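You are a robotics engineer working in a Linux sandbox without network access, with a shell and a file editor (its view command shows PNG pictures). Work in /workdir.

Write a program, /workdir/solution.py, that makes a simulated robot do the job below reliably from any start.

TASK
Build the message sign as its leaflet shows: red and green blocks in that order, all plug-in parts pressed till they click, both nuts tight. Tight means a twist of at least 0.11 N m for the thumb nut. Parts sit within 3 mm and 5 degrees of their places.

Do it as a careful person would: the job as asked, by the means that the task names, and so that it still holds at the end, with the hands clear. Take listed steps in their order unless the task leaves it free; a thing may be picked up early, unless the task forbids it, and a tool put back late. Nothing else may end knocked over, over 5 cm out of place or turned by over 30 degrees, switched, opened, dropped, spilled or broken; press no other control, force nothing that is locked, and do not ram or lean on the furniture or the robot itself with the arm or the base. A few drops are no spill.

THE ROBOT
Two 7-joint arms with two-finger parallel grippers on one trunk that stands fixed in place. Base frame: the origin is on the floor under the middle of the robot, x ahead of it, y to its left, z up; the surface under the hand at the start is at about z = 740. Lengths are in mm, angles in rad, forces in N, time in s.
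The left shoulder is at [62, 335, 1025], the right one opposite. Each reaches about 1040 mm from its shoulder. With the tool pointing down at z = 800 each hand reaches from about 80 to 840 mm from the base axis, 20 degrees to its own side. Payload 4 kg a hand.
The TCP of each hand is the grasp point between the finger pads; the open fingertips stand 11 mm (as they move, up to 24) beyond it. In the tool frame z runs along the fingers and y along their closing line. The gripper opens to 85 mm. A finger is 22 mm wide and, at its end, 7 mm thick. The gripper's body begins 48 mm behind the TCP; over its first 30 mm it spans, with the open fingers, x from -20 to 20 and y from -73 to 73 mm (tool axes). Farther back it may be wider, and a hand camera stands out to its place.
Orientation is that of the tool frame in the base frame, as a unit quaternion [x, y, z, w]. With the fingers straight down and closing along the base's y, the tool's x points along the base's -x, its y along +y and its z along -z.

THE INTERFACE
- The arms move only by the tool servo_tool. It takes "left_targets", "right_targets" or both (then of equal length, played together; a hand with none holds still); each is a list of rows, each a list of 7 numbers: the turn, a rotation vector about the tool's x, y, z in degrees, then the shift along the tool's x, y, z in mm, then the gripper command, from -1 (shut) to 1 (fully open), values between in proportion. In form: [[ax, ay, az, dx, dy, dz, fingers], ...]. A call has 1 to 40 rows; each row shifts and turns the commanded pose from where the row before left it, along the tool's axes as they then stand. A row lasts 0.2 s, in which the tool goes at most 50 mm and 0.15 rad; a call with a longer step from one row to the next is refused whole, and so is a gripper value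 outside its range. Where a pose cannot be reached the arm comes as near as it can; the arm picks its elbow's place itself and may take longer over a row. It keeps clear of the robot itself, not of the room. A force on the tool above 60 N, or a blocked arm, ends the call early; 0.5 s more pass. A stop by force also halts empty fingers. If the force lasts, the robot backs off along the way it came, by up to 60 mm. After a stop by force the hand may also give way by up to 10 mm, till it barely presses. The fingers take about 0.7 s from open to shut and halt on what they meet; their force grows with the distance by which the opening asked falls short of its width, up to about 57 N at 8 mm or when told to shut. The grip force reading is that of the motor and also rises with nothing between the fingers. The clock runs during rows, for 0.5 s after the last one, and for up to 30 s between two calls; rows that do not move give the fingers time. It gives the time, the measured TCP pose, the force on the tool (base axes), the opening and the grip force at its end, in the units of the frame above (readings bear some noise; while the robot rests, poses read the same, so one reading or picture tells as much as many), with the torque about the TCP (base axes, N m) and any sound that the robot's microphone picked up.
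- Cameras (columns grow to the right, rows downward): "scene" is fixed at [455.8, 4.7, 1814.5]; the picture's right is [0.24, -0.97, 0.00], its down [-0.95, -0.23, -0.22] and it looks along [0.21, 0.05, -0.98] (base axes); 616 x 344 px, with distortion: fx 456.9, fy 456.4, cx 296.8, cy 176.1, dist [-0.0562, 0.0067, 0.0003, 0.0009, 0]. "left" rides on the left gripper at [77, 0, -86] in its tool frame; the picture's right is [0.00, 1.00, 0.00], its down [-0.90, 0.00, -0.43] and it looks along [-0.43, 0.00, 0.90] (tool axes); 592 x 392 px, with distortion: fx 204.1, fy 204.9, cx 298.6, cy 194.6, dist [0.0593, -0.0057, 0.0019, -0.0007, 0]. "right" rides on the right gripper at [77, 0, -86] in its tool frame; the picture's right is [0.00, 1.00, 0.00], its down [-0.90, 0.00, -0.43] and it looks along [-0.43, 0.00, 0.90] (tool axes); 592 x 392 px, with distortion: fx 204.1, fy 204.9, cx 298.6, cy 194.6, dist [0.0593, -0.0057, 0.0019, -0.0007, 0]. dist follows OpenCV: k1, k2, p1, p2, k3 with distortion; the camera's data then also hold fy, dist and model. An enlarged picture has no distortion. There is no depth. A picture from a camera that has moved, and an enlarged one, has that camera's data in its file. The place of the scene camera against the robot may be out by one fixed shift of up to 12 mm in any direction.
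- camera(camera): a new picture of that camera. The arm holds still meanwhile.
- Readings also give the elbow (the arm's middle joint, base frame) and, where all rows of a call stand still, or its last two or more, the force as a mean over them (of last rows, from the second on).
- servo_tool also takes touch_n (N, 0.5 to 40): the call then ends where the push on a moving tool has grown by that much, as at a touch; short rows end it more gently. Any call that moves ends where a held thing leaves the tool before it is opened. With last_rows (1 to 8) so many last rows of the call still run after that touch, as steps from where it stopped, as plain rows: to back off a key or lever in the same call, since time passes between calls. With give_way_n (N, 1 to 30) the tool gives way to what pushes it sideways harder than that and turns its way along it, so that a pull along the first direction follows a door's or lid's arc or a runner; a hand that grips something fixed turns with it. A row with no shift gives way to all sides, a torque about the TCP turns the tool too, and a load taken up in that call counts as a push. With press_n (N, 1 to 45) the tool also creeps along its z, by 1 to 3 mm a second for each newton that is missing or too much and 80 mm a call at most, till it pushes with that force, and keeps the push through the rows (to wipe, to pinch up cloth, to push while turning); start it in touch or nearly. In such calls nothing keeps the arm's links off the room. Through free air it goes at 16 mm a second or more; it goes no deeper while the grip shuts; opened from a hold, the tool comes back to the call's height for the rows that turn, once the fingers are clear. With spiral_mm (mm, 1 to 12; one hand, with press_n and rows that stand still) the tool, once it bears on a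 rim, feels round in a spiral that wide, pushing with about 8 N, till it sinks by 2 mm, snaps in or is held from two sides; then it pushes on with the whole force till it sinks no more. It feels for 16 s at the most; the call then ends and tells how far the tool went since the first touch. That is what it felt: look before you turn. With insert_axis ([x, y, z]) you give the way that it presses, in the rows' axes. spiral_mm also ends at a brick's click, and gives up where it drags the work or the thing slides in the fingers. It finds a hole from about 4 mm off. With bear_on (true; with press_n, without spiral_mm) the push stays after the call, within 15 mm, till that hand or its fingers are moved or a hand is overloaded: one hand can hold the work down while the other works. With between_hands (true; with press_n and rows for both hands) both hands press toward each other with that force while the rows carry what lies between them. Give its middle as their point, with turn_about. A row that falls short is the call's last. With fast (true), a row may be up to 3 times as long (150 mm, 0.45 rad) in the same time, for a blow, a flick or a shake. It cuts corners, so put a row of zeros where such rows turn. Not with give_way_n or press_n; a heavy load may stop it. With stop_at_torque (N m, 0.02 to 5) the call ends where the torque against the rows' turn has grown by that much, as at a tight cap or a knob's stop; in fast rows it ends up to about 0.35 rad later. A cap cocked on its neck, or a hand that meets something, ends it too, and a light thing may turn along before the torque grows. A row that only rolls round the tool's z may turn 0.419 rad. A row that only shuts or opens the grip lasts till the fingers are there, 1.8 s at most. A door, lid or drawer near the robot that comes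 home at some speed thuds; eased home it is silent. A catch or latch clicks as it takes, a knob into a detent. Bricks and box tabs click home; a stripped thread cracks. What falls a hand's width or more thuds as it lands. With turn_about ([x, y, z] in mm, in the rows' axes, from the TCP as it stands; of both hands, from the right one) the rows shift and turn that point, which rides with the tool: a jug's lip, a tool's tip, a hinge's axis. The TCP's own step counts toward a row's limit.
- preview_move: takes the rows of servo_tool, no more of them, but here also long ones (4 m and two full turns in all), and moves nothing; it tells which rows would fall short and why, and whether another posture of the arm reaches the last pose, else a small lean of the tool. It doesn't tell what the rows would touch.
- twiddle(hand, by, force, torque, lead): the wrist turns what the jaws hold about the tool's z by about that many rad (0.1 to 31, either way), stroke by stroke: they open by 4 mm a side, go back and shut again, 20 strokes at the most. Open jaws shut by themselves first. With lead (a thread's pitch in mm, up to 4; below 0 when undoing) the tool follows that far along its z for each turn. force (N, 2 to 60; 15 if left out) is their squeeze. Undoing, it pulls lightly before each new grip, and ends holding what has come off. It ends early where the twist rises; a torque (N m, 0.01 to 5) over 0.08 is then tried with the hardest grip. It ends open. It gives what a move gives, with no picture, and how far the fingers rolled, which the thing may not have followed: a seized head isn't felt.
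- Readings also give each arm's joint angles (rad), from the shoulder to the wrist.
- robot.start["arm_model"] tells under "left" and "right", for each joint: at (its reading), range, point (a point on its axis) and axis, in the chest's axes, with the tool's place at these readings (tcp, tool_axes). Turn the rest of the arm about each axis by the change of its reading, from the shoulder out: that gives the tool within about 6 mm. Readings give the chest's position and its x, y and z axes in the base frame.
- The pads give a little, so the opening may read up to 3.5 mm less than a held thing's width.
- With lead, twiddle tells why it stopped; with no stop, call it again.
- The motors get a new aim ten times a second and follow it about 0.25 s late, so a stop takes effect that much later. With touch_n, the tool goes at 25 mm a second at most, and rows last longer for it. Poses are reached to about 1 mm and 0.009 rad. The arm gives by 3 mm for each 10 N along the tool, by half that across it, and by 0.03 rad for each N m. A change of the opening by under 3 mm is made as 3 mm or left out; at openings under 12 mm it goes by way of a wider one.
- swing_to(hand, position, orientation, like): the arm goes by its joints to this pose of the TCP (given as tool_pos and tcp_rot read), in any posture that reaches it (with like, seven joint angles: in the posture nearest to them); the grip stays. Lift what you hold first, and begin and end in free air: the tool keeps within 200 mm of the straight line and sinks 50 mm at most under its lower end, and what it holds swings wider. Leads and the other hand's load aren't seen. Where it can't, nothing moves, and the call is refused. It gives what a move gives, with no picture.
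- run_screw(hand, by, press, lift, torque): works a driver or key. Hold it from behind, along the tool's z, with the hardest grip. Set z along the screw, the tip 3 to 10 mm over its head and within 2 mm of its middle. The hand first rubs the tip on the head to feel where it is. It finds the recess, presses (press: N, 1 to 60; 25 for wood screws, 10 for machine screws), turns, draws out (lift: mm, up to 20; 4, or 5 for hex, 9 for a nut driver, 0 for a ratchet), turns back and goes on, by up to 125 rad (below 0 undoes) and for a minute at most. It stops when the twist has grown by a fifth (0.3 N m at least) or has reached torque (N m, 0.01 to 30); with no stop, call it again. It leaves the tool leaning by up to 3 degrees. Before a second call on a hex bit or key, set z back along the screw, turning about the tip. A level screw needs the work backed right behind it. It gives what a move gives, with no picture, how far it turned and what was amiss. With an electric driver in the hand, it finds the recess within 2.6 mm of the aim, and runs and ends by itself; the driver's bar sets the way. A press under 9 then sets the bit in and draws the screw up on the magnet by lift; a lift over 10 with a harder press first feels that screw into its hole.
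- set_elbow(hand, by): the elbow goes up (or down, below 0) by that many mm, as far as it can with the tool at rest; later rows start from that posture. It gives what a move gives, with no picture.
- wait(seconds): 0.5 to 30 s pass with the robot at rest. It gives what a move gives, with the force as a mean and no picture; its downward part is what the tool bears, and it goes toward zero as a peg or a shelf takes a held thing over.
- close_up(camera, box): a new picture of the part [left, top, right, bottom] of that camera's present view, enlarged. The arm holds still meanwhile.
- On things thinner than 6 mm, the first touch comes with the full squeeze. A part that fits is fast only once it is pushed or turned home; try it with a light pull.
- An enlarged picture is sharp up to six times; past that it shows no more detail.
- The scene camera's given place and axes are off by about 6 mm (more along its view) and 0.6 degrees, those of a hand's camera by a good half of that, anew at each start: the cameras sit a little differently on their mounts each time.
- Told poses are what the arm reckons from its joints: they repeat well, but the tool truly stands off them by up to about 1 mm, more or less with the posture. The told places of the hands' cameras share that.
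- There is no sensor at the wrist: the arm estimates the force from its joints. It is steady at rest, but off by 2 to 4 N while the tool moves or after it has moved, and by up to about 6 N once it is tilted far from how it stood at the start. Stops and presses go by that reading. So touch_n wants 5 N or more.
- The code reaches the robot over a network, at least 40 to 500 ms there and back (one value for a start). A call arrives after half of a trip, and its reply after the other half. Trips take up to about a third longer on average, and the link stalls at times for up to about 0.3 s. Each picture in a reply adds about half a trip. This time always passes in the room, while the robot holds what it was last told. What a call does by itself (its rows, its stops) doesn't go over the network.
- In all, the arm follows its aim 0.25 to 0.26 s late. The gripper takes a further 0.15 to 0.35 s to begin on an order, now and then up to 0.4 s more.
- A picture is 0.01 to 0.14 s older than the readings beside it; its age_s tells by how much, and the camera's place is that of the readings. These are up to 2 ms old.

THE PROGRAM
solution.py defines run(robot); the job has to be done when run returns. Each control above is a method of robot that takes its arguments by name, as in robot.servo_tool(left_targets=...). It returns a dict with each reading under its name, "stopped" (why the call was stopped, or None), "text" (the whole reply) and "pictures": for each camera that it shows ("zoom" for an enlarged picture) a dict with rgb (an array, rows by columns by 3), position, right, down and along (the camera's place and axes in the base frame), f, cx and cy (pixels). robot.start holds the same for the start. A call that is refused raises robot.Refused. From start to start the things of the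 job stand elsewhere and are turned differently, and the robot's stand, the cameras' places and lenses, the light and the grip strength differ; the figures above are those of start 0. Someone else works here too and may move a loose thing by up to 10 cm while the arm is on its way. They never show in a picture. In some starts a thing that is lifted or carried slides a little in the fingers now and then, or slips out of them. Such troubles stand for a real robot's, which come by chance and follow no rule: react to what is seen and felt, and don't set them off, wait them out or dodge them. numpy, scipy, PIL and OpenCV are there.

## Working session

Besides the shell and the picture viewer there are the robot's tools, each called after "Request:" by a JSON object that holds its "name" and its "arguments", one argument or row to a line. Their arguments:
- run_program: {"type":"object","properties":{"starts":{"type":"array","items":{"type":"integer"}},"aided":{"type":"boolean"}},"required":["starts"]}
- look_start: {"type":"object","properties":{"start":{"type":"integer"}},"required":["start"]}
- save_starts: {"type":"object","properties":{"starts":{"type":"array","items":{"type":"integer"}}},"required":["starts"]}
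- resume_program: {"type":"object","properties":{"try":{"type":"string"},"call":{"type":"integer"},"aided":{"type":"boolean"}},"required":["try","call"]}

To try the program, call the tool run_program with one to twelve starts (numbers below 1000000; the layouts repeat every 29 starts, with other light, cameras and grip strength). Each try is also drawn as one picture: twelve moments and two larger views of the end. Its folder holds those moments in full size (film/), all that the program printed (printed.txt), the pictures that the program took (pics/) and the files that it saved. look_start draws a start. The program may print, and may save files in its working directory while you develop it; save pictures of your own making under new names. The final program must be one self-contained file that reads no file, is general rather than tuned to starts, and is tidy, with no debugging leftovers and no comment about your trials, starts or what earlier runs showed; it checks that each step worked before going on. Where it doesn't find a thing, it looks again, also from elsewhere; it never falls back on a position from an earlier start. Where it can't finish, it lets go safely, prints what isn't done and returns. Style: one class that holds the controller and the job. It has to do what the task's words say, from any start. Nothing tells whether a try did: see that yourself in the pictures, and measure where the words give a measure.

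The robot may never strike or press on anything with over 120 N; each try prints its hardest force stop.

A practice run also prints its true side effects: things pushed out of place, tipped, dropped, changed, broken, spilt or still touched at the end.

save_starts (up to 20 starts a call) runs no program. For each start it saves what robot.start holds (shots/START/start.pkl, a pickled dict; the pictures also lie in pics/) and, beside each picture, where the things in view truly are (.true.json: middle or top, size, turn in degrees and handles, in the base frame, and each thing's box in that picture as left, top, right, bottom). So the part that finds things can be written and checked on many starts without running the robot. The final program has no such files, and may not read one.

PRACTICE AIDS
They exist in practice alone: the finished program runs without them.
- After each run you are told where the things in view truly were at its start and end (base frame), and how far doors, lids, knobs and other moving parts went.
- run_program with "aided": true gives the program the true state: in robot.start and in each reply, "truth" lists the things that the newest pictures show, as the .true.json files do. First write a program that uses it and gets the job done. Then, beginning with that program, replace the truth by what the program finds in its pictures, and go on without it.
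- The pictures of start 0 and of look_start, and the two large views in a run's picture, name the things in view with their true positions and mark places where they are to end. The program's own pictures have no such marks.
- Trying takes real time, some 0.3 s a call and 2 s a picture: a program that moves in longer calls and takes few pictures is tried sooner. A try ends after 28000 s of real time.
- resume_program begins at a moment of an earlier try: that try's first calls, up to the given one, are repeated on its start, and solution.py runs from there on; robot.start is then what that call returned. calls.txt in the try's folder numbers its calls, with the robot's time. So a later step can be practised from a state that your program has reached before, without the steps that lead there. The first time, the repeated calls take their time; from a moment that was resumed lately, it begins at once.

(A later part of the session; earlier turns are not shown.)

```bash
cd /workdir; cat p1_geom.py p2_vision.py p2b_survey.py
```

```text
from collections import namedtuple
from itertools import product

import cv2
import numpy as np
from scipy.ndimage import gaussian_filter1d
from scipy.optimize import least_squares
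from scipy.spatial import cKDTree
from scipy.spatial.transform import Rotation

HANDS = ("left", "right")
DOWN = np.diag([-1.0, 1.0, -1.0])
UP = np.array([0.0, 0.0, 1.0])
TABLE = 740.0
CRUISE = 840.0
CALIBRATION = ((-90, 180, 15, 0), (-90, 300, 25, 0), (0, 300, 5, 0), (0, 180, 32, 0), (0, 200, 20, 22),
               (90, 200, 20, 22), (90, 180, 15, 0), (90, 300, 25, 0))


def turn(vector):
    return Rotation.from_rotvec(np.radians(np.asarray(vector, float))).as_matrix()


def turn_of(matrix):
    return np.degrees(Rotation.from_matrix(matrix).as_rotvec())


def frame(position, axes=np.eye(3)):
    pose = np.eye(4)
    pose[:3, :3], pose[:3, 3] = axes, position
    return pose


def level(x, y, z, yaw=0.0):
    return frame((x, y, z), turn((0, 0, yaw)))


def spin(yaw):
    return level(0, 0, 0, yaw)


def apply(pose, points):
    return np.asarray(points, float) @ pose[:3, :3].T + pose[:3, 3]


def shifted(pose, by):
    return frame(pose[:3, 3] + by, pose[:3, :3])


def distance(first, second):
    return float(np.linalg.norm(first[:3, 3] - second[:3, 3]))


def angle(first, second):
    return float(np.linalg.norm(turn_of(first[:3, :3].T @ second[:3, :3])))


def leaning(heading, by):
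    """The lean that makes the fingers point toward a heading, by so many degrees."""
    return by * np.array([np.sin(np.radians(heading)), -np.cos(np.radians(heading))])


def yaw_of(pose):
    return float(np.degrees(np.arctan2(pose[1, 0], pose[0, 0])))


def wrap(angle, period=360.0):
    return (angle + period / 2) % period - period / 2


def tool_pose(position, yaw, lean=(0.0, 0.0)):
    return frame(position, turn((lean[0], lean[1], 0)) @ turn((0, 0, yaw)) @ DOWN)


def yaw_and_lean(pose):
    back = -pose[:3, 2]
    axis = np.cross(UP, back)
    lean = axis * np.degrees(np.arctan2(np.linalg.norm(axis), back[2])) / max(np.linalg.norm(axis), 1e-12)
    return yaw_of(turn(-lean) @ pose[:3, :3] @ DOWN), lean[:2]


def lean_of(pose):
    return float(np.linalg.norm(yaw_and_lean(pose)[1]))


def tip_depth(opening):
    return -32.85 + np.sqrt(57.15 ** 2 - (opening / 2 - 6.5) ** 2)


def project(view, points):
    seen = (np.asarray(points, float) - view["pose"][:3, 3]) @ view["pose"][:3, :3]
    depth = np.maximum(seen[..., 2], 1e-3)
    x, y = seen[..., 0] / depth, seen[..., 1] / depth
    if view.get("dist") is not None:
        k1, k2, p1, p2, k3 = view["dist"]
        r2 = np.minimum(x * x + y * y, 6.0)
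        gain = 1 + r2 * (k1 + r2 * (k2 + r2 * k3))
        x, y = (x * gain + 2 * p1 * x * y + p2 * (r2 + 2 * x * x),
                y * gain + p1 * (r2 + 2 * y * y) + 2 * p2 * x * y)
    return np.stack([view["cx"] + view["f"] * x, view["cy"] + view.get("fy", view["f"]) * y], -1)


def told_pose(picture):
    u, _, v = np.linalg.svd(np.stack([picture["right"], picture["down"], picture["along"]], 1))
    return frame(picture["position"], u @ v)


def hand_boxes(opening):
    """Boxes that cover the gripper in its tool frame, each as a middle and half sizes; the camera's is last."""
    tip = tip_depth(opening)
    fingers = [box for side in (-1, 1) for box in (((0, side * (opening / 2 + 4), tip - 19), (11, 4, 19)),
                                                   ((0, side * (opening / 2 + 15), tip - 48), (14, 16, 18)))]
    return fingers + [((0, 0, -63), (20, 73, 15)), ((0, 0, -190), (45, 45, 112)), ((75, 0, -105), (25, 40, 22))]


def notes(text): return [l[:150] for l in text.split('\n') if not l.startswith(('left','right','chest','clock'))] #DBG

def level_grid(low, high, z, cell):
    x, y = np.meshgrid(np.arange(low[0], high[0], cell), np.arange(low[1], high[1], cell), indexing="ij")
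    return np.dstack([x, y, np.full_like(x, z)])


def around(point, half):
    return np.asarray(point, float) + [[half * i, half * j, 0] for i in (-1, 1) for j in (-1, 1)]


def outline(x, y, z, length, width, wall=0.0, hollow=False, steps=(1.0, 3.0)):
    """Edge samples of a rectangle: point, normal away from the material, height of the wall below."""
    rows = []
    for axis, (across, along) in enumerate(((length, width), (width, length))):
        spread = np.linspace(-along / 2 + 0.8, along / 2 - 0.8, int(along / steps[axis]))
        for side in (-1, 1):
            edge = np.zeros((len(spread), 6))
            edge[:, axis], edge[:, 1 - axis] = side * across / 2, spread
            edge[:, 3 + axis] = -side if hollow else side
            rows.append(edge + (x, y, z, 0, 0, wall))
    return np.vstack(rows)


def circle(x, y, z, radius, wall=0.0, hollow=False, count=24):
    bearing = (np.arange(count) + 0.5) * 2 * np.pi / count
    spokes = np.stack([np.cos(bearing), np.sin(bearing)], 1)
    return np.column_stack([spokes * radius + (x, y), np.full(count, z), -spokes if hollow else spokes,
                            np.full(count, wall)])


def edges_in(mix, *groups):
    """Edge samples together with the mix of red, green and blue in which their material is the brighter side."""
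    rows = np.vstack(groups)
    return np.column_stack([rows, np.tile(mix, (len(rows), 1))])


def drum(radius, length):
    """Edge samples of a drum that lies along x."""
    edges = outline(0, 0, radius, length, 2 * radius, steps=(0.7, 0.7))
    rise = np.sqrt(radius ** 2 - edges[:, 1] ** 2)
    return edges + np.outer(rise, (0, 0, 1, 0, 0, 2))


def stud_holes(z):
    return [circle(x, 0, z, 2.95, hollow=True, count=32) for x in (-STUD, STUD)]


BLOCKS = ("red", "green")
PLUG_IN = (*BLOCKS, "buzzer", "card")
STUD, STUD_TOP = 158.0, 48.0
SLOTS = 38.6 * (2.5 - np.arange(6))
END_SLOT = 131.8
RAIL = 105.0
DOTS = [circle(4.673 * (i - 3.5), 4.673 * (j - 3.5), 14, 1.93, count=8) for i in range(8) for j in range(8)]

# A part's frame has its origin in the middle of its underside, and the jaws close along its y.
# width: between the jaws; tips: height of the fingertips on it; lies, seat: height of its underside on the table and
# in the sign; period: the turn after which it looks the same from above (0: any); clear, entered: the heights over
# its seat above which it touches nothing, and below which it has found its opening.
BLOCK = dict(size=(38, 38, 14), width=38, tips=3.5, lies=0, seat=15, period=90, clear=11, entered=2.8)
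PARTS = {
    "plate": dict(size=(344, 58, 8), width=58, tips=2, lies=0, seat=0, period=180,
                  edges=edges_in((0, -0.55, 1), outline(0, 0, 8, 344, 58))),
    "board": dict(size=(332, 44, 8), width=44, tips=-2.5, lies=14, seat=12, period=360, clear=42, entered=3.5, rough=(36, 3),
                  edges=edges_in((1, 0, 0), outline(0, 0, 8, 286, 36), circle(END_SLOT, 0, 6.9, 3.2, hollow=True),
                                 *[outline(x, y, 6.9, 12.4 if x == -END_SLOT else 20.4, 2.9, hollow=True)
                                   for x in (*SLOTS, -END_SLOT) for y in (-12.9, 12.9)])),
    "surround": dict(size=(344, 58, 24), width=58, tips=6, lies=0, seat=8, period=180, clear=36, entered=3.5,
                     edges=edges_in((1, 0, -1), outline(0, 0, 24, 344, 58, 24), *stud_holes(24),
                                    outline(0, 0, 24, 292, 50, 24, True, (99, 3)))),
    "window": dict(size=(344, 58, 3), width=58, tips=-3, lies=14, seat=32, period=180, clear=22, entered=6.5,
                   edges=edges_in((0.7, -1.6, 0.25), outline(0, 0, 3, 344, 58), *stud_holes(3))),
    "bezel": dict(size=(344, 58, 5), width=58, tips=-2, lies=14, seat=35, period=180, clear=19, entered=5.5,
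                  edges=edges_in((0.25, -1, 0.25), outline(0, 0, 5, 344, 58, 5),
                                 outline(0, 0, 5, 220, 39.2, 5, True, (99, 3)))),
    "rest": dict(size=(220, 72, 14), lies=0, period=180,
                 edges=edges_in((1, 0, 0), outline(0, 0, 3, 200, 72, steps=(99, 3)),
                                *[outline(x, 0, 14, 10, 72, 11, steps=(1, 1)) for x in (-RAIL, RAIL)])),
    "holder": dict(size=(30, 30, 10), width=30, tips=2.5, lies=0, period=90,
                   edges=edges_in((1, 0, 0), outline(0, 0, 10, 30, 30, steps=(1, 1)), circle(0, 0, 10, 4, hollow=True))),
    "red": dict(BLOCK, edges=edges_in((1, -1, 0), *DOTS)),
    "green": dict(BLOCK, edges=edges_in((-1, 1, 0), *DOTS)),
    "card": dict(size=(20, 38, 14), width=21.6, tips=7.7, lies=0, seat=15, period=180, clear=11, entered=6.5, rough=(20, 3.5),
                 edges=np.vstack([edges_in((-0.5, -0.5, 1), outline(0, 0, 6.6, 20, 38, 1.6, steps=(1, 1))),
                                  edges_in((1, 0, 0), outline(0, 0, 14, 15.4, 21.6, steps=(1, 1)))])),
    "buzzer": dict(size=(18, 18, 15), width=18, tips=6.5, lies=0, seat=15, period=0, clear=11, entered=3.6, shows=0.65,
                   edges=edges_in((0, -1, 0), circle(0, 0, 14.5, 8.95, 9.5, count=48),
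                                  circle(0, 0, 15, 1.5, hollow=True, count=32))),
    "toppled": dict(size=(20, 18, 18), width=18, tips=4, lies=0, period=360,
                    edges=edges_in((0.6, -1, 0), drum(9, 9.5), outline(-7.5, 0, 9, 5.5, 6, steps=(0.7, 0.4)))),
    "nut": dict(size=(22, 22, 15), width=21.5, tips=4, lies=0, seat=40, period=0, clear=14, entered=6,
                edges=edges_in((1, 0, -1), circle(0, 0, 14.3, 10.6, 14, count=64))),
}
TOPPLED = frame((-10.25, 0, 9), turn((0, 90, 0)))  # the buzzer's own frame when it lies on its side

CELL = 2.0
GRID = level_grid((300, -720), (1060, 620), TABLE + 12, CELL)
MAT = np.float32([105, 145, 108])
GROUNDS = ("mat", "paper", "dark")
SMALL = {"red": (19, 29), "green": (19, 29), "card": (19, 24), "buzzer": (9, 14), "nut": (11, 16), "holder": (15, 23)}


def sample(view, image, points):
    """Values of an image of this view at points in the room, and whether they are in the picture."""
    pixels = project(view, points).astype(np.float32)
    inside = np.all((pixels > 1.5) & (pixels < np.array(image.shape[1::-1]) - 2.5), -1)
    values = cv2.remap(image, pixels[..., 0], pixels[..., 1], cv2.INTER_CUBIC, borderMode=cv2.BORDER_REPLICATE)
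    return values, inside


def hidden(view, points):
    """Which points lie behind one of the boxes that stand in this view."""
    covered = np.zeros(np.shape(points)[:-1], bool)
    for pose, half in view.get("boxes", ()):
        back = np.linalg.inv(pose)
        eye = apply(back, view["pose"][:3, 3])
        ray = apply(back, points) - eye + 1e-9
        first, second = (-np.asarray(half) - eye) / ray, (np.asarray(half) - eye) / ray
        enter, leave = np.minimum(first, second).max(-1), np.maximum(first, second).min(-1)
        covered |= (enter < np.minimum(leave, 1)) & (leave > 0)
    return covered


def silhouette(view, edges, pose):
    """The part's edge samples as this view sees them: a wall that faces the camera ends at its foot."""
    normals = edges[:, 3:5] @ pose[:3, :2].T
    facing = np.sum(normals * (view["pose"][:3, 3] - apply(pose, edges[:, :3])), 1) > 0
    return edges[:, :3] - np.outer(facing * edges[:, 5], UP), normals


def slopes(view, mix, grid, blur):
    """Directions of the steps in a mix of colours on a level grid of points, each of about unit length."""
    values, inside = sample(view, np.float32(view["rgb"] @ mix), grid)
    values = cv2.GaussianBlur(values, (0, 0), blur)
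    slope = np.dstack(np.gradient(values)) * blur * 2.5
    seen = cv2.erode((inside & ~hidden(view, grid)).astype(np.uint8), np.ones((5, 5), np.uint8))
    return slope / (np.linalg.norm(slope, axis=2, keepdims=True) + 8) * seen[..., None], seen


def search(part, views, guess, reach, yaws, cell, allowed=None, tilts=((0, 0),)):
    """The pose near a guess at which the part's edges best match the views, and how well (up to 1). The part is
    tried with each tilt about the middle of its top."""
    top = guess[2, 3] + part["size"][2]
    radius = int(np.hypot(*part["size"][:2]) / 2 / cell * 1.15 + 12 / cell)
    margin = np.asarray(reach) + radius * cell
    grid = level_grid(guess[:2, 3] - margin, guess[:2, 3] + margin, top, cell)
    mix = part["edges"][0, 6:]
    edges = part["edges"][np.all(part["edges"][:, 6:] == mix, 1)]
    fields = [slopes(view, mix, grid, 1.3) for view in views]
    count = sum(seen for _, seen in fields).astype(np.float32)
    field = (sum(slope for slope, _ in fields) / np.maximum(count, 1)[..., None]).astype(np.float32)
    field = np.dstack([field, np.minimum(count, 1)])
    places = grid[radius:-radius, radius:-radius]
    best = (-1.0, guess)
    for yaw, tilt in product(yaws, tilts):
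        pose = level(*guess[:2, 3], top, yaw) @ frame((0, 0, 0), turn((*tilt, 0))) @ frame((0, 0, -part["size"][2]))
        local, normals = silhouette(views[0], edges, pose)
        points = apply(pose, local if len(views) == 1 else edges[:, :3])
        if len(views) == 1:
            rays = points - views[0]["pose"][:3, 3]
            points = points + rays * (top - points[:, 2:]) / rays[:, 2:]
            normals = np.cross(rays, np.cross(pose[:3, 2], normals))[:, :2] * np.sign(-rays @ pose[:3, 2:3])
            normals /= np.linalg.norm(normals, axis=1, keepdims=True)
        cells = np.clip(np.round((points[:, :2] - guess[:2, 3]) / cell).astype(int) + radius, 0, 2 * radius)
        kernel = np.zeros((2 * radius + 1, 2 * radius + 1, 3), np.float32)
        np.add.at(kernel, tuple(cells.T), np.column_stack([-normals[:, :2], np.ones(len(cells))]) / len(cells))
        along, across, seen = (cv2.matchTemplate(field[..., k], kernel[..., k], cv2.TM_CCORR) for k in range(3))
        score = (along + across) / np.maximum(seen, 0.8 * seen.max() + 1e-6)
        if allowed is not None:
            score = np.where(allowed(places), score, -1)
        peak = np.unravel_index(np.argmax(score), score.shape)
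        if score[peak] > best[0]:
            best = (float(score[peak]), shifted(pose, (*(places[peak][:2] - guess[:2, 3]), 0)))
    return best[1], best[0]


def edge_hits(view, part, pose, span):
    """Looks across each visible edge sample for the step of colour nearest to it."""
    local, normals = silhouette(view, part["edges"], pose)
    points = apply(pose, local)
    pixel = np.linalg.norm(points - view["pose"][:3, 3], axis=1).mean() / view["f"]
    pace = pixel / 3
    offsets = np.arange(-int((span + 3 * pixel) / pace), int((span + 3 * pixel) / pace) + 1) * pace
    colours, inside = sample(view, np.float32(view["rgb"]), points[:, None] + offsets[:, None] * normals[:, None])
    values = np.einsum("ijk,ik->ij", colours, part["edges"][:, 6:])
    visible = inside[:, np.abs(offsets) <= span].all(1) & ~hidden(view, points)
    drop = -gaussian_filter1d(values, 2.5, axis=1, order=1) * 8
    crest = (drop >= np.roll(drop, 1, 1)) & (drop > np.roll(drop, -1, 1)) & (np.abs(offsets) <= span + pixel / 2)
    merit = np.where(crest, drop, 0) * np.exp(-0.5 * (offsets / (span + pixel)) ** 2)
    peak = np.clip(np.argmax(merit, 1), 1, len(offsets) - 2)
    before, at, after = (drop[np.arange(len(peak)), peak + k] for k in (-1, 0, 1))
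< truncated lines 308-325 >
...       rows, visible = np.vstack([rows for rows, _ in found]), sum(count for _, count in found)
        if len(rows) < 12:
            return guess, 0.0, np.asarray(doubt, float)
        local, hits, planes, (lean, strength, pixel) = rows[:, :3], rows[:, 3:6], rows[:, 6:9], rows[:, 9:].T
        for scale in np.geomspace(span, max(span / 4, 0.12), 6):
            miss = np.sum(planes * (apply(pose, local) - hits), 1) + spread * lean
            own = planes @ pose[:3, :3]
            slope = np.column_stack([own, np.radians(np.cross(local, own)), lean])
            weight = strength / (1 + (miss / scale) ** 2) ** 2 / pixel ** 2
            change = np.linalg.inv(guess) @ pose
            normal = slope.T @ (weight[:, None] * slope) + prior
            step = -np.linalg.solve(normal, slope.T @ (weight * miss)
                                    + prior @ np.r_[change[:3, 3], turn_of(change[:3, :3]), spread])
            pose, spread = pose @ frame(step[:3], turn(step[3:6])), spread + step[6]
        agree = np.sum(np.abs(miss) < 0.15 + 0.6 * pixel) / visible
    return pose, float(agree), np.sqrt(np.diag(np.linalg.inv(normal)))[:6]


def is_long(kind):
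    return PARTS[kind]["size"][0] > 100


def corners(kind, margin=0.0):
    length, width, height = PARTS[kind]["size"]
    return np.array([(i * (length / 2 + margin), j * (width / 2 + margin), z)
                     for i in (-1, 1) for j in (-1, 1) for z in (0, height)])


def body(kind, pose):
    """The box that a part fills."""
    half = np.array(PARTS[kind]["size"]) / 2
    return pose @ frame((0, 0, half[2])), half


def grasp_at(x, z, width, lean):
    """The tool with its fingertips at a place and its camera on the +x side, toward which the fingers lean."""
    axes = turn((0, -lean, 0)) @ turn((0, 0, 180)) @ DOWN
    return frame(np.array([x, 0, z]) - axes[:, 2] * tip_depth(width), axes)


def grasp_of(kind):
    """The tool in a part's frame. A long part is held near enough to one end for the camera to see it."""
    return grasp_at(70.0 * is_long(kind), PARTS[kind]["tips"], PARTS[kind]["width"], 0)


def rough_grasps(kind):
    """Ways to take a part from wherever it lies: its turn, the tool on it and the width to hold."""
    part = PARTS[kind]
    width, tips = part.get("rough", (part["width"], max(part["tips"], 0.6)))
    if is_long(kind):
        return [(yaw, grasp_at(x, tips, width, 0), width) for yaw in (0, 180) for x in (0, 35, 70, -35)]
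    return [(yaw, grasp_at(0, max(tips, 1.5 + 11 * np.sin(np.radians(lean))), across, lean), across)
            for yaw in range(0, 360, {0: 30, 360: 180}.get(part["period"], 90)) for lean in (0, 15, 25, 35, 45, 55)
            for across in [part["size"][1] if yaw % 180 else width]]


def lies_level(kind, pose, height):
    """Whether a part's underside is at this height over the table."""
    return np.abs(apply(pose, corners(kind))[::2, 2] - TABLE - height).max() < 2.5


def agreement(part, views, pose, chosen):
    """The share of some of a part's edges that the views show where a pose has them."""
    doubt = (0.3, 0.2, 0.1, 0.01, 0.01, 0.01)
    return fit(dict(part, edges=part["edges"][chosen]), views, pose, doubt, spans=(1.0,))[1]


def locate(kind, view, guess, reach, swing, part=None):
    """A part that lies level within reach (mm) and swing (degrees) of a guess: its pose and how well it shows.
    The sides of a long part match wherever it lies along them, so its ends have to show too."""
    part = part or PARTS[kind]
    cell, pace = (1.0, 0.5) if is_long(kind) else (0.5, 3.0)
    yaws = yaw_of(guess) + pace * np.arange(-(swing // pace), swing // pace + 1) if part["period"] else [yaw_of(guess)]
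    rough, score = search(part, [view], guess, (reach, reach), yaws, cell)
    pose, agree, _ = fit(part, [view], rough, (2, 2, 0.4, 0.1, 0.1, 2 if part["period"] else 0.01),
                         spans=(2 * cell, cell * 1.2, 0.5))
    if is_long(kind):
        agree = min(agree, 1.6 * agreement(part, [view], pose, np.abs(part["edges"][:, 3]) > 0.7))
    print('  locate',kind,round(score,2),round(agree,2),pose[:3,3].round(1),round(yaw_of(pose),2)) #DBG
    return level(*pose[:2, 3], guess[2, 3], yaw_of(pose)), min(score, agree)



def locate_askew(kind, views, guess, reach, allowed=None):
    """A part that may lie tilted or on other things, within reach of a guess: its pose and how well it shows.
    Each match in one view is tried at several depths against all views."""
    part, found = PARTS[kind], []
    if is_long(kind):
        cell, yaws = 1.5, yaw_of(guess) + np.arange(-30, 31)
        tilts = [(0, 0), (-20, 0), (20, 0), (0, -6), (0, 6)]
    else:
        cell, yaws = 0.8, range(0, part["period"] or 1, 5)
        tilts = [(0, 0)] + [leaning(heading, by) for heading in range(0, 360, 30) for by in (22, 40)]
    for view in views:
        rough, score = search(part, [view], level(*guess[:2, 3], TABLE + 14), (reach, reach), yaws, cell, allowed, tilts)
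        ray = rough[:3, 3] - view["pose"][:3, 3]
        for depth in range(-18, 35, 4):
            pose, agree, _ = fit(part, views, shifted(rough, ray * depth / ray[2]), (3, 3, 3, 6, 6, 3), (4 * cell, 2 * cell, 0.6))
            found.append((agree, pose))
        print('   rough',round(score,2),rough[:3,3].round(),round(lean_of(rough@frame((0,0,0),DOWN))),np.round([f[0] for f in found[-14:]],2)) #DBG
    agree, pose = max(found, key=lambda match: match[0])
    return pose, agree


def stud_offset(view, foot):
    """How far a stud, bright against the bezel, stands from the place expected for its foot; zero if unclear."""
    middle = foot + 3.2 * UP
    grid = level_grid(middle[:2] - 9, middle[:2] + 9.1, middle[2], 0.2)
    light = np.uint8(np.clip(sample(view, np.float32(view["rgb"].mean(2)), grid)[0], 0, 255))
    bright = morph(morph(light > 1.25 * cv2.medianBlur(light, 61) + 4, cv2.MORPH_OPEN, 3), cv2.MORPH_CLOSE, 7)
    labels = cv2.connectedComponents(np.uint8(bright))[1]
    blob = bright & (labels == labels[len(labels) // 2, len(labels) // 2])
    print('  stud',blob.sum()*.04,(grid[blob].mean(0) - middle).round(2) if blob.any() else None) #DBG
    if not 22 < blob.sum() * 0.2 ** 2 < 45:
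        return np.zeros(3)
    return grid[blob].mean(0) - middle

def from_above(view, grid):
    """The view's colours on a level grid, balanced so that the mat looks as usual, and which cells it sees."""
    colours, inside = sample(view, np.float32(view["rgb"]), grid)
    colours, seen = np.maximum(colours, 0), inside & ~hidden(view, grid)
    green = seen & (colours[..., 1] > 1.12 * colours[..., ::2].max(-1))
    return colours * (MAT / np.median(colours[green], 0) if green.sum() > 200 else 1), seen


def ramp(value, low, high):
    return np.clip((value - low) / (high - low), 0, 1)


def morph(mask, operation, size):
    return cv2.morphologyEx(np.uint8(mask), operation, np.ones((int(size),) * 2, np.uint8)) > 0


def shades(colours):
    """How much each cell looks like the mat, like paper and like each kind of small part, from 0 to 1."""
    fine = np.log(colours[..., 1] + 20)
    grain = cv2.medianBlur(np.float32(np.abs(fine - cv2.medianBlur(np.float32(fine), 3))), 5)
    red, green, blue = np.moveaxis(np.log(cv2.GaussianBlur(colours, (0, 0), 0.6) + 8), -1, 0)
    grey = ramp(abs(green - red), 0.24, 0.14) * ramp(abs(green - blue), 0.3, 0.15)
    paper, dark = ramp(green, 4.8, 5.0) * grey, ramp(green, 4.5, 4.2)
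    return {
        "mat": ramp(abs(green - red - 0.31), 0.2, 0.12) * ramp(abs(green - blue - 0.27), 0.2, 0.12)
        * ramp(grain, 0.035, 0.015) * (1 - dark),
        "paper": paper,
        "dark": dark,
        "holder": paper,
        "red": ramp(red - green, 0.0, 0.3) * ramp(green - blue, 0.6, 0.35),
        "green": ramp(grain, 0.015, 0.04) * ramp(green - np.maximum(red, blue), 0.02, 0.12),
        "card": 3.5 * ramp(blue - green, -0.02, 0.12) * ramp(blue - red, 0.2, 0.35),
        "buzzer": ramp(green, 4.85, 4.5) * grey,
        "nut": ramp(green - blue, 0.35, 0.6) * ramp(red - green, -0.25, -0.05) * ramp(red - green, 0.7, 0.5),
    }


def ring_mean(values, inner, outer):
    reach = int(outer / CELL)
    radius = CELL * np.hypot(*np.mgrid[-reach:reach + 1, -reach:reach + 1])
    kernel = np.float32((radius >= inner) & (radius <= outer))
    return cv2.filter2D(np.float32(values), -1, kernel / kernel.sum(), borderType=cv2.BORDER_CONSTANT)


def footprint(kind, pose, margin=0.0):
    """The cells of the table's grid that a part covers."""
    local = apply(np.linalg.inv(pose), GRID)
    return np.all(np.abs(local[..., :2]) < np.array(PARTS[kind]["size"][:2]) / 2 + margin, -1)


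def at_cells(values, points):
    cells = np.clip((points[..., :2] - GRID[0, 0, :2]) / CELL + 0.5, 0, np.array(values.shape) - 1).astype(int)
    return values[cells[..., 0], cells[..., 1]]


def table_maps(views):
    """For each place of the table, how much it looks like the mat, like paper and like each kind of small part."""
    sights = [from_above(view, GRID) for view in views]
    aside = np.array([np.where(seen, np.linalg.norm(GRID[..., :2] - view["pose"][:2, 3], axis=2), np.inf)
                      for view, (_, seen) in zip(views, sights)])
    maps = dict.fromkeys((*GROUNDS, *SMALL), 0)
    for number, (colours, seen) in enumerate(sights):
        shade = shades(colours)
        for kind in GROUNDS:
            maps[kind] = maps[kind] + shade[kind] * seen * (aside.argmin(0) == number)
        for kind, (filled, clear) in SMALL.items():
            like = np.minimum(ring_mean(shade[kind] * seen, 0, filled), 1) - ring_mean(shade[kind], clear, clear + 6)
            like *= ramp(ring_mean(shade["mat"] * seen, clear + 2, clear + 12), 0.1, 0.75)
            maps[kind] = np.maximum(maps[kind], like * seen * (aside[number] < aside.min(0) + 130))
    return maps


def peaks(likeness):
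    """The places of the table's grid that stand out, best first."""
    likeness = likeness.copy()
    while likeness.max() > 0.25:
        place = GRID[np.unravel_index(np.argmax(likeness), likeness.shape)]
        yield place[:2]
        likeness[np.linalg.norm(GRID - place, axis=2) < 30] = 0


def find_long(kind, views, taken):
    """The pose of a long part in the survey, outside the cells that are taken, or None."""
    part = PARTS[kind]
    middle = level(*GRID.mean((0, 1))[:2], TABLE + part["lies"])
    for yaws in (np.arange(66, 114, 1.5), np.arange(0, 180, 1.5)):
        pose, score = search(part, views, middle, (300, 520), yaws, 2.5, lambda places: ~at_cells(taken, places))
        if score > 0.3:
            return pose
    return None


def read_strip(view, scale):
    """The colours of the blocks in the leaflet's picture of the finished sign, from left to right, or None.
    The scale is in pixels to a millimetre."""
    colours = cv2.GaussianBlur(np.float32(view["rgb"]), (0, 0), 0.9 * scale)
    bright = colours.min(2) > np.percentile(colours.min(2), 70)
    red, green, blue = np.moveaxis(np.log(colours / np.median(colours[bright], 0) + 0.03), -1, 0)
    is_red = (red - green > 0.25) & (green - blue < 0.25)
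    is_green = (green - red > 0.25) & (green - blue > 0.1)
    lit = morph(morph(is_red | is_green, cv2.MORPH_CLOSE, 4 * scale), cv2.MORPH_OPEN, 6 * scale)
    count, labels = cv2.connectedComponents(np.uint8(lit))
    best = (0.55, None)
    for label in range(1, count):
        bar = labels == label
        places = np.argwhere(bar)[:, ::-1]
        _, sides, axes = np.linalg.svd(places - places.mean(0), full_matrices=False)
        along = places @ axes[0] * np.sign(axes[0, 0])
        rim = morph(bar, cv2.MORPH_DILATE, 6 * scale) & ~bar
        if not (70 < np.ptp(along) / scale < 200 and 4.5 < sides[0] / sides[1] < 9.5) or np.median(green[rim]) > -0.7:
            continue
        bins = np.digitize(along, np.linspace(along.min(), along.max(), len(SLOTS) + 1)[1:-1])
        shares = np.bincount(bins, is_red[bar] * 1.0 - is_green[bar]) / np.maximum(np.bincount(bins), 1)
        if np.abs(shares).min() > best[0]:
            best = (np.abs(shares).min(), ["red" if share > 0 else "green" for share in shares])
    return best[1]


def by_label(view, pose):
    """A block's pose with its y toward a labelled side, where the pins are, or None if the view leaves doubt."""
    eye = apply(np.linalg.inv(pose), view["pose"][:3, 3])
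    side = 90 * np.floor(np.degrees(np.arctan2(eye[1], eye[0])) / 90)
    spots = [[(19, y, z) for y in row for z in (8, 9, 10)] for row in ((-6, -2, 2, 6), (-16, -14, 14, 16))]
    shade = []
    for yaw in (side, side + 90):
        middle, ends = sample(view, np.float32(view["rgb"].mean(2)), apply(pose @ spin(yaw), spots))[0].mean(1)
        shade.append(middle / ends)
    print('  label',np.round(shade,2)) #DBG
    if min(shade) > 0.8 or np.ptp(shade) < 0.15:
        return None
    return pose @ spin(side + 90 * np.argmin(shade) - 90)


def unknown_things(maps, known):
    """Points on whatever is neither mat nor a known part. With no mat in front of it, it is beyond the table's
    edge. What is bulky and has no mat behind it stands at the back: the leaflet slopes up, a dark panel is upright."""
    mat, paper, dark = (maps[ground] > 0.5 for ground in GROUNDS)
    mat = morph(mat, cv2.MORPH_OPEN, 3)
    other = morph(~mat & ~known, cv2.MORPH_OPEN, 3)
    beyond, behind = np.cumsum(mat, 0) == 0, np.cumsum(mat[::-1], 0)[::-1] == 0
    bulky = morph(morph(other & ~beyond, cv2.MORPH_CLOSE, 5), cv2.MORPH_OPEN, 15)
    labels = cv2.connectedComponents(np.uint8(bulky))[1]
    standing = np.isin(labels, labels[bulky & behind])
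    upright = standing & morph(dark, cv2.MORPH_DILATE, 15) & ~morph(paper, cv2.MORPH_DILATE, 31)
    height = np.where(beyond, -5, np.maximum(1.7 * CELL * np.cumsum(standing, 0), np.where(upright, 150, 10)))
    return np.dstack([GRID[..., :2], TABLE + height])[::3, ::3][other[::3, ::3]]


def tops(kind):
    """Points on the upper faces of a part."""
    length, width, height = PARTS[kind]["size"]
    faces = [(0, length, width, height)]
    if kind == "plate":
        faces += [(x, 5, 5, z) for x in (-STUD, STUD) for z in (STUD_TOP / 2, STUD_TOP)]
    if kind == "rest":
        faces = [(0, length, width, 3)] + [(x, 10, width, height) for x in (-RAIL, RAIL)]
    return np.array([(at + x, y, z) for at, length, width, z in faces
                     for x in np.linspace(-length / 2, length / 2, int(length / 5) + 2)
                     for y in np.linspace(-width / 2, width / 2, int(width / 5) + 2)])


def clearance(points, pose, boxes):
    """The least distance from the points to boxes that are given in the frame of a pose, up to 30 mm."""
    local = apply(np.linalg.inv(pose), points[np.abs(points[:, :2] - pose[:2, 3]).max(1) < 230])
    least = 30.0
    for middle, half in boxes:
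        beyond = np.abs(local - middle) - half
        gaps = np.linalg.norm(np.maximum(beyond, 0), axis=1) + np.minimum(beyond.max(1), 0)
        least = gaps.min(initial=least)
    return least
```

```bash
cd /workdir; cat p3_arm.py p4_plan.py
```

```text
TOPS = {kind: tops(kind) for kind in PARTS}
SWEEP = {"plate": [((0, 0, 20), (172, 29, 20))], "rest": [((0, 0, 10), (110, 36, 10)), ((0, 0, 17), (172, 29, 3))]}
OUTLINES = {"card": PARTS["card"], "holder": PARTS["holder"], **{kind: dict(PARTS[kind], edges=edges_in(mix, outline(0, 0, 14, 37, 37, steps=(1, 1))))
                                      for kind, mix in (("red", (1, -1, 0)), ("green", (-1, 1, -1)))}}
NAMES = {"plate": "back plate", "board": "driver board", "red": "red block", "green": "green block", "buzzer": "buzzer",
         "card": "controller card", "surround": "surround", "window": "window", "bezel": "bezel", "nut": "thumb nut",
         "holder": "buzzer holder", "toppled": "toppled buzzer"}
SHOWS = 0.45
PITCH, TWIST = 0.8, 0.18
GIVE = 0.17  # mm that the arm yields across the tool for each newton
RETRIES = ((0, 0), (-0.7, 0), (0.7, 0), (0, 0), (0, 0.7), (0, -0.7), (-1.4, 0), (1.4, 0))  # mm beside a seat
Grasp = namedtuple("Grasp", "merit hand yaw tool width opening")


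class Trouble(Exception):
    """A step did not work."""


class Thing:
    def __init__(self, kind, pose):
        self.kind, self.pose = kind, pose


class Job:
    def __init__(self, robot):
        self.robot = robot
        self.now = robot.start
        self.aim = {hand: self.measured(hand) for hand in HANDS}
        self.fingers = {hand: 1.0 for hand in HANDS}
        self.heard, self.touched = "", set()
        self.things, self.steps, self.built, self.held, self.hold = [], [], [], {}, {}
        self.plate = self.sign = self.unknown = self.taken = self.grasp = self.borrowed = self.pulled_for = None
        self.doubtful, self.pulled, self.homes, self.fallen, self.surveys, self.gap = [], {}, {}, None, 0, 0.0
        self.lens, self.mount, self.fix, self.shoulder, self.roll_sign = {}, {}, {}, {}, {}
        for hand in HANDS:
            picture = robot.start["pictures"][hand]
            self.lens[hand] = {key: picture.get(key) for key in ("f", "fy", "cx", "cy", "dist")}
            self.lens[hand]["size"] = picture["rgb"].shape[1::-1]
            self.mount[hand] = np.linalg.inv(self.aim[hand]) @ told_pose(picture)
            self.fix[hand] = np.eye(4)
            arm = robot.start["arm_model"][hand]
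            shoulder, elbow, wrist = np.array(arm["point"])[[1, 3, 5]]
            self.shoulder[hand] = shoulder + robot.start["chest position"]
            self.roll_sign[hand] = np.sign(np.dot(arm["axis"][6], arm["tcp"] - wrist))
            self.arm_length = np.linalg.norm(elbow - shoulder) + np.linalg.norm(wrist - elbow)
            self.hand_length = np.linalg.norm(arm["tcp"] - wrist)

    def measured(self, hand):
        return frame(self.now[hand + "_tool_pos"], Rotation.from_quat(self.now[hand + "_tcp_rot"]).as_matrix())

    def to_wrist(self, hand, pose):
        return pose[:3, 3] - self.hand_length * pose[:3, 2] - self.shoulder[hand]

    def bearing(self, hand, pose):
        x, y, _ = self.to_wrist(hand, pose)
        return np.degrees(np.arctan2(y, x))

    def winding(self, hand, pose):
        return wrap(180 + self.bearing(hand, pose) - yaw_and_lean(pose)[0])

    def slack(self, hand, pose):
        return self.arm_length - np.linalg.norm(self.to_wrist(hand, pose))

    def reaches(self, hand, pose, margin=12.0):
        return self.slack(hand, pose) >= margin and abs(self.winding(hand, pose)) <= 155

    def rows_to(self, hand, start, goal, step, roll=None):
        (yaw0, lean0), (yaw1, lean1) = yaw_and_lean(start), yaw_and_lean(goal)
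        swing = wrap(yaw1 - yaw0)
        if roll is not None:
            swing += 360 * np.round((roll - swing) / 360)
        shift = goal[:3, 3] - start[:3, 3]
        count = int(max(np.linalg.norm(shift) / step, (abs(swing) + np.linalg.norm(lean1 - lean0)) / 8.0)) + 1
        rows, last = [], start
        for share in np.arange(1, count + 1) / count:
            pose = tool_pose(start[:3, 3] + share * shift, yaw0 + share * swing, lean0 + share * (lean1 - lean0))
            change = np.linalg.inv(last) @ pose
            spin, slide = np.round(turn_of(change[:3, :3]), 1), np.round(change[:3, 3], 1)
            rows.append([*spin.tolist(), *slide.tolist(), self.fingers[hand]])
            last = last @ frame(slide, turn(spin))
        return rows, last

    def move(self, hand, *goals, step=45.0, rest=0, in_touch=False, **options):
        """Takes the tool through the goals, with the wrist rolling the way that it has room for. In touch with
        something, the arm gives and may end off its aim."""
        rows, last, still = [], self.aim[hand], [[0, 0, 0, 0, 0, 0, self.fingers[hand]]]
        wound = np.degrees(self.now[hand + "_joint angles"][6]) * self.roll_sign[hand]
        for goal in goals:
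            roll = None
            if abs(wrap(yaw_and_lean(goal)[0] - yaw_and_lean(last)[0])) > 12 or distance(goal, last) > 150:
                roll = wound - self.winding(hand, goal) + self.bearing(hand, goal) - self.bearing(hand, last)
                wound = self.winding(hand, goal)
            more, last = self.rows_to(hand, last, goal, step, roll)
            rows += (still if rows else []) + more
        rows += still * rest
        start, self.heard = self.aim[hand], ""
        for first in range(0, len(rows), 40):
            self.now = self.robot.servo_tool(**{hand + "_targets": rows[first:first + 40]}, **options)
            self.heard += self.now["text"]
            if self.now["stopped"]:
                break
        if not (options or in_touch or self.now["stopped"]) and distance(last, self.measured(hand)) > 2.5:
            self.now = self.robot.servo_tool(**{hand + "_targets": still * 5})
            self.heard += self.now["text"]
        actual, stopped = self.measured(hand), self.now["stopped"] or ""
        arrived = not stopped and (in_touch or distance(last, actual) < 4 and angle(last, actual) < 1.5)
        if in_touch or not arrived or "press_n" in options:
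            self.touched.update(HANDS)
        if not arrived and not options: print('SHORT', hand, stopped, (actual-last)[:3,3], angle(last, actual), round(self.slack(hand,last)), self.now[hand+'_joint angles'], self.now[hand+'_elbow'], self.now[hand+'_ft_force'], notes(self.heard)) #DBG
        if "row's line" in stopped or "press_n" in options and "now the measured one" not in self.heard:
            way = last[:3, 3] - start[:3, 3] if stopped else last[:3, 2]
            self.aim[hand] = shifted(last, way * (way @ (actual - last)[:3, 3]) / (way @ way))
        else:
            self.aim[hand] = last if arrived else actual
        if "left the tool" in stopped and hand in self.held:
            self.lose(hand)
        return arrived

    def lose(self, hand):
        """Notes where a part has slipped out of a hand."""
        kind = self.held.pop(hand).kind
        self.fallen = Thing(kind, self.measured(hand) @ self.hold[hand])
        raise Trouble(f"the {NAMES[kind]} slipped")

    def raised(self, hand, pose, height):
        """The pose lifted to a height and, where the arm is too short for that, drawn in toward the shoulder."""
        pose = shifted(pose, UP * max(0.0, height - pose[2, 3]))
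        x, y, z = self.to_wrist(hand, pose)
        room = np.sqrt((self.arm_length - 6) ** 2 - z ** 2)
        return shifted(pose, np.array([x, y, 0]) * min(0.0, room / np.hypot(x, y) - 1))

    def swing(self, hand, goal, like):
        """Goes to a pose by the joints. That also renews the arm's own aim, which creeps after every touch."""
        try:
            self.now = self.robot.swing_to(hand=hand, position=goal[:3, 3].tolist(), like=list(like),
                                           orientation=Rotation.from_matrix(goal[:3, :3]).as_quat().tolist())
        except self.robot.Refused as why:
            print('refused',why) #DBG
            return
        self.aim[hand] = self.measured(hand) if self.now["stopped"] else goal

    def travel(self, hand, goal, opening=None):
        """Goes to a pose over the top of everything on the table, once the other hand is out of the way."""
        self.park(HANDS[hand == "left"])
        self.rise(hand, CRUISE)
        if opening:
            self.fingers[hand] = opening / 42.5 - 1
        above = self.raised(hand, goal, CRUISE)
        self.move(hand, above)
        if hand in self.touched:
            self.swing(hand, above, self.now[hand + "_joint angles"])
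            self.touched.remove(hand)
        if distance(self.aim[hand], goal) > 1:
            self.move(hand, goal)

    def rise(self, hand, height):
        if self.aim[hand][2, 3] < height - 5:
            self.move(hand, self.raised(hand, self.aim[hand], height))

    def park(self, hand):
        side = 1 if hand == "left" else -1
        spot = tool_pose((430, side * 520, 1000), -side * 90)
        if distance(self.aim[hand], spot) > 10:
            self.rise(hand, CRUISE + 40)
            self.move(hand, spot)
            self.swing(hand, spot, (-0.45, 0.3, 0, 1.6, 0, 1.2, -1.1))

    def settle(self, hand, goal, shift=0.6, tilt=0.35):
        """Moves exactly to a pose. The joints stick on very short ways, so a miss is mended by a new approach."""
        self.move(hand, goal, step=20)
        for side in (1, -1, 1):
            actual = self.measured(hand)
            if np.linalg.norm(actual[:2, 3] - goal[:2, 3]) < shift and angle(actual, goal) < tilt:
                break
            print('   settle',(actual[:3,3]-goal[:3,3]).round(2),turn_of(actual[:3,:3]@goal[:3,:3].T).round(2)) #DBG
            self.move(hand, shifted(goal @ frame((0, 0, 0), turn((side, side, 2 * side))), (-6, 6 * side, 14)))
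            self.move(hand, goal, step=20)

    def grip(self, hand, opening):
        self.fingers[hand] = float(np.clip(opening / 42.5 - 1, -1, 1))
        self.now = self.robot.servo_tool(**{hand + "_targets": [[0, 0, 0, 0, 0, 0, self.fingers[hand]]]})
        return self.now[hand + "_finger_gap"]

    def shoot(self, hand, points=None, box=None):
        """A picture from a hand's camera, enlarged to these points, with its true place and the hand's outline."""
        size = np.array([0, 0, *self.lens[hand]["size"]])
        box = size if box is None else np.tile(size[2:], 2) * box
        if points is not None:
            eye = self.measured(hand) @ self.mount[hand] @ self.fix[hand]
            pixels = project(dict(self.lens[hand], pose=eye), points)
            box = np.clip([*pixels.min(0), *pixels.max(0)], [0, 0, 40, 40], [*(size[2:] - 40), *size[2:]])
        picture = self.robot.close_up(camera=hand, box=[int(round(side)) for side in box])["pictures"]["zoom"]
        told = told_pose(picture)
        tool = told @ np.linalg.inv(self.mount[hand])
        boxes = [(tool @ frame(middle), np.add(half, 1.0))
                 for middle, half in hand_boxes(np.clip(self.now[hand + "_finger_gap"], 0, 85))[:-1]]
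        return dict(picture, told=told, pose=told @ self.fix[hand], tool=tool, boxes=boxes)

    def viewpoint(self, hand, point, span, yaw, tilt, lean=(0, 0)):
        """The tool's pose that has a point this far from the camera and this far off the tool's axis."""
        pose = tool_pose((0, 0, 0), yaw, lean)
        sight = pose[:3, :3] @ turn((0, -tilt, 0)) @ UP
        return shifted(pose, np.asarray(point, float) - span * sight - (pose @ self.mount[hand])[:3, 3])

    def outward(self, hand, point):
        x, y = np.asarray(point)[:2] - self.shoulder[hand][:2]
        return np.degrees(np.arctan2(y, x))

    def cloud(self, *without):
        """Points on top of all that stands on the table."""
        placed = [(thing.kind, thing.pose) for thing in self.things if thing not in without]
        placed += [(kind, self.seat(kind, x)) for kind, x in self.built]
        return np.vstack([self.unknown] + [apply(pose, TOPS[kind]) for kind, pose in placed])

    def seat(self, kind, x, turned=0.0):
        return self.sign @ level(x, 0, PARTS[kind]["seat"], turned)

    def merit(self, hand, pose, opening, cloud):
        """How well a pose suits a hand: above zero if it is in reach and clear of things."""
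        boxes, outward = hand_boxes(opening), np.radians(self.outward(hand, pose[:3, 3]))
        lowest = pose[2, 3] + min(pose[2, :3] @ middle - np.abs(pose[2, :3]) @ half for middle, half in boxes)
        bent_back = pose[:2, 2] @ (np.cos(outward), np.sin(outward)) < -0.6
        if lowest < TABLE + 0.5 or bent_back or not self.reaches(hand, pose, 9):
            return -1.0
        room = clearance(cloud, pose, boxes) - 1
        ease = min(self.slack(hand, pose), 50) / 25 + 1 - abs(self.winding(hand, pose)) / 155
        return min(room, 7) + ease if room > 0 else -1.0

    def best_grasp(self, hand, pose, ways, cloud):
        """The best of some ways (the part's turn, the tool on it, the width to hold) to take a part, or None."""
        plans = []
        for (yaw, tool, width), (spare, cost) in product(ways, ((14, 0), (8, 0.5))):
            goal = pose @ spin(yaw) @ tool
            merit = self.merit(hand, goal, width + spare, cloud) - cost - max(lean_of(tool), lean_of(goal)) / 15
            plans.append(Grasp(merit, hand, yaw, tool, width, width + spare))
        return max((plan for plan in plans if plan.merit > -1), key=lambda plan: plan.merit, default=None)

    def plan_direct(self, kind, pose, x, cloud):
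        """The best grasp with which one hand can both take a part and fit it, and the part's turn in the sign."""
        part, tool, plans = PARTS[kind], grasp_of(kind), []
        for hand in HANDS:
            for turned in (0, 180) if kind != "nut" else range(0, 360, 30):
                fitting = self.seat(kind, x, turned) @ tool
                yaws = (0, 180) if part["period"] else range(0, 360, 15)
                if is_long(kind):
                    yaws = [turned + 180 * (kind != "board" and abs(wrap(yaw_of(pose) - yaw_of(self.sign))) > 90)]
                ease = self.merit(hand, fitting, part["width"] + 8, cloud if is_long(kind) else self.unknown)
                if ease > 0 and self.reaches(hand, fitting, 20) and (kind != "nut" or self.winding(hand, fitting) < 0):
                    grasp = self.best_grasp(hand, pose, [(yaw, tool, part["width"]) for yaw in yaws], cloud)
                    plans += [(grasp.merit + ease, grasp, turned)] if grasp else []
        return max(plans, key=lambda plan: plan[0], default=None)

    def free_places(self, thing, grasp, cloud):
        """Places on the bare mat where a hand can set a small part down, the roomiest first."""
        spots = level_grid((420, -480), (720, 480), TABLE, 12).reshape(-1, 3)
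        room = cKDTree(cloud[:, :2]).query(spots[:, :2])[0] - PARTS[thing.kind]["size"][1] / 2
        yaws = [yaw_of(thing.pose) + grasp.yaw] if thing.kind == "holder" else (0, 90, -90)
        order = np.argsort(np.linalg.norm(spots[:, :2] - (560, 0), axis=1) / 25 - np.minimum(room, 40))
        for spot, yaw in product(spots[order][room[order] > 10], yaws):
            if self.merit(grasp.hand, level(*spot, yaw) @ grasp.tool, grasp.opening, cloud) > 5:
                yield level(*spot, yaw)

    def plan_shift(self, thing, suits):
        """A grasp on a small part, leaning if need be, and a free place for it that suits."""
        cloud, ways = self.cloud(thing), rough_grasps(thing.kind)
        grasps = filter(None, (self.best_grasp(hand, thing.pose, ways, cloud) for hand in HANDS))
        for grasp in sorted(grasps, key=lambda grasp: -grasp.merit):
            for place in self.free_places(thing, grasp, cloud):
                if suits(place @ spin(-grasp.yaw), cloud):
                    return grasp, place
        return None

    def plan_return(self, thing):
        """A grasp with which a long part can be laid back where it was taken from, and that place."""
        cloud, home, grasps = self.cloud(thing), self.homes[thing.kind], []
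        for hand in HANDS:
            ways = [way for way in rough_grasps(thing.kind) if self.best_grasp(hand, home, [way], cloud)]
            grasps.append(self.best_grasp(hand, thing.pose, ways, cloud))
        grasp = max(filter(None, grasps), key=lambda grasp: grasp.merit, default=None)
        return grasp and (grasp, home @ spin(grasp.yaw))

    def plan_plate(self, cloud):
        """The nearest place for the plate where every seat is in easy reach and that leaves room to pull far parts
        nearer: the grasp (None if it can stay), the place, and the space that it needs."""
        plate, tool, pulls = self.plate, grasp_of("plate"), []
        loose = [thing for thing in self.things if thing.kind in SMALL]
        for thing in self.things:
            rest = PARTS[thing.kind]["lies"] and self.nearest("rest", thing.pose, self.things)
            if rest and not self.reaches(*self.outer_grasp(thing)):
                pull = self.plan_pull(thing, rest, self.cloud(thing, rest, plate, *loose))
                pulls += pull[-1] if pull else []
        seats = ((STUD, HANDS), (19, HANDS), (-19, HANDS), (-STUD, HANDS), (70, ["left"]), (-70, ["right"]))
        sign = np.vstack([TOPS[kind] + PARTS[kind]["seat"] * UP for kind in ("plate", "bezel")])

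        def suits(pose, room, slack, space):
            return (all(max(self.slack(hand, pose @ frame((x, 0, 35), DOWN)) for hand in hands) > slack for x, hands in seats)
                    and clearance(cloud, pose, SWEEP["plate"]) > room
                    and all(clearance(apply(pose, sign), *step) > room / 2 for step in space))

        if suits(plate.pose, 10, 30, pulls):
            return None, plate.pose, []
        shifts = sorted(product(range(0, -200, -10), range(-120, 121, 15)), key=np.linalg.norm)
        for demands, shift, yaw in product(((24, 40, pulls), (12, 30, pulls), (12, 50, []), (12, 30, [])), shifts, (90, 84, 96)):
            place = level(*(plate.pose[:2, 3] + shift), TABLE, yaw)
            if suits(place, *demands):
                for hand, end in (("left", 0), ("right", 180), ("left", 180), ("right", 0)):
                    grasp = self.best_grasp(hand, plate.pose, [(end, tool, 58)], cloud)
                    if grasp and self.merit(hand, place @ spin(end) @ tool, grasp.opening, cloud) > 0:
                        return grasp, place, [(place, SWEEP["plate"]), (place @ spin(end) @ tool, hand_boxes(72))]
        return None

    def outer_grasp(self, thing):
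        """The hand on a long part's side of the sign, and the tool's pose on the part's outer half."""
        left = thing.pose[1, 3] > self.plate.pose[1, 3]
        return HANDS[not left], thing.pose @ spin(180 * (left != (thing.pose[1, 0] > 0))) @ grasp_of(thing.kind)

    def rail_grasps(self, rest):
        """Ways to hold a rest by the near end of a rail, which stands out from under the part on it."""
        near = rest.pose @ spin(-90 if np.sin(np.radians(yaw_of(rest.pose))) > 0 else 90)
        for lean in (15, 22, 30):
            tilt = np.radians(lean)
            for y in (-RAIL, RAIL):
                tool = level(0, y, 0) @ grasp_at(-28.5 - 11 * np.cos(tilt), 1.5 + 11 * np.sin(tilt), 10, lean)
                for hand in HANDS:
                    if self.reaches(hand, near @ tool):
                        yield hand, np.linalg.inv(rest.pose) @ near @ tool

    def plan_pull(self, thing, rest, cloud):
        """The shortest pull on a rest, first aside and then nearer, that lets a hand take its part: the hand, its
        grasp, the corners of the way and the space that it needs."""
        taker, take = self.outer_grasp(thing)
        shifts = sorted(product(range(0, -160, -6), range(-90, 91, 15), [0]), key=np.linalg.norm)
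        for room, shift in product((6, 3), np.array(shifts)):
            path = [rest.pose, shifted(rest.pose, shift * (0, 1, 0)), shifted(rest.pose, shift)]
            way = [first + share * (second - first) for first, second in zip(path, path[1:])
                   for share in (0.25, 0.5, 0.75, 1) if distance(first, second)]
            space = [(shifted(take, shift), hand_boxes(68))] + [(pose, SWEEP["rest"]) for pose in way[::-1]]
            if self.reaches(taker, shifted(take, shift), 20) and all(clearance(cloud, *step) > room for step in space):
                for hand, tool in self.rail_grasps(rest):
                    holds = [(pose @ tool, hand_boxes(24)) for pose in (rest.pose, *way)]
                    if all(clearance(cloud, *step) > 4 and self.reaches(hand, step[0]) for step in holds):
                        return hand, tool, path, space + holds
        return None
```

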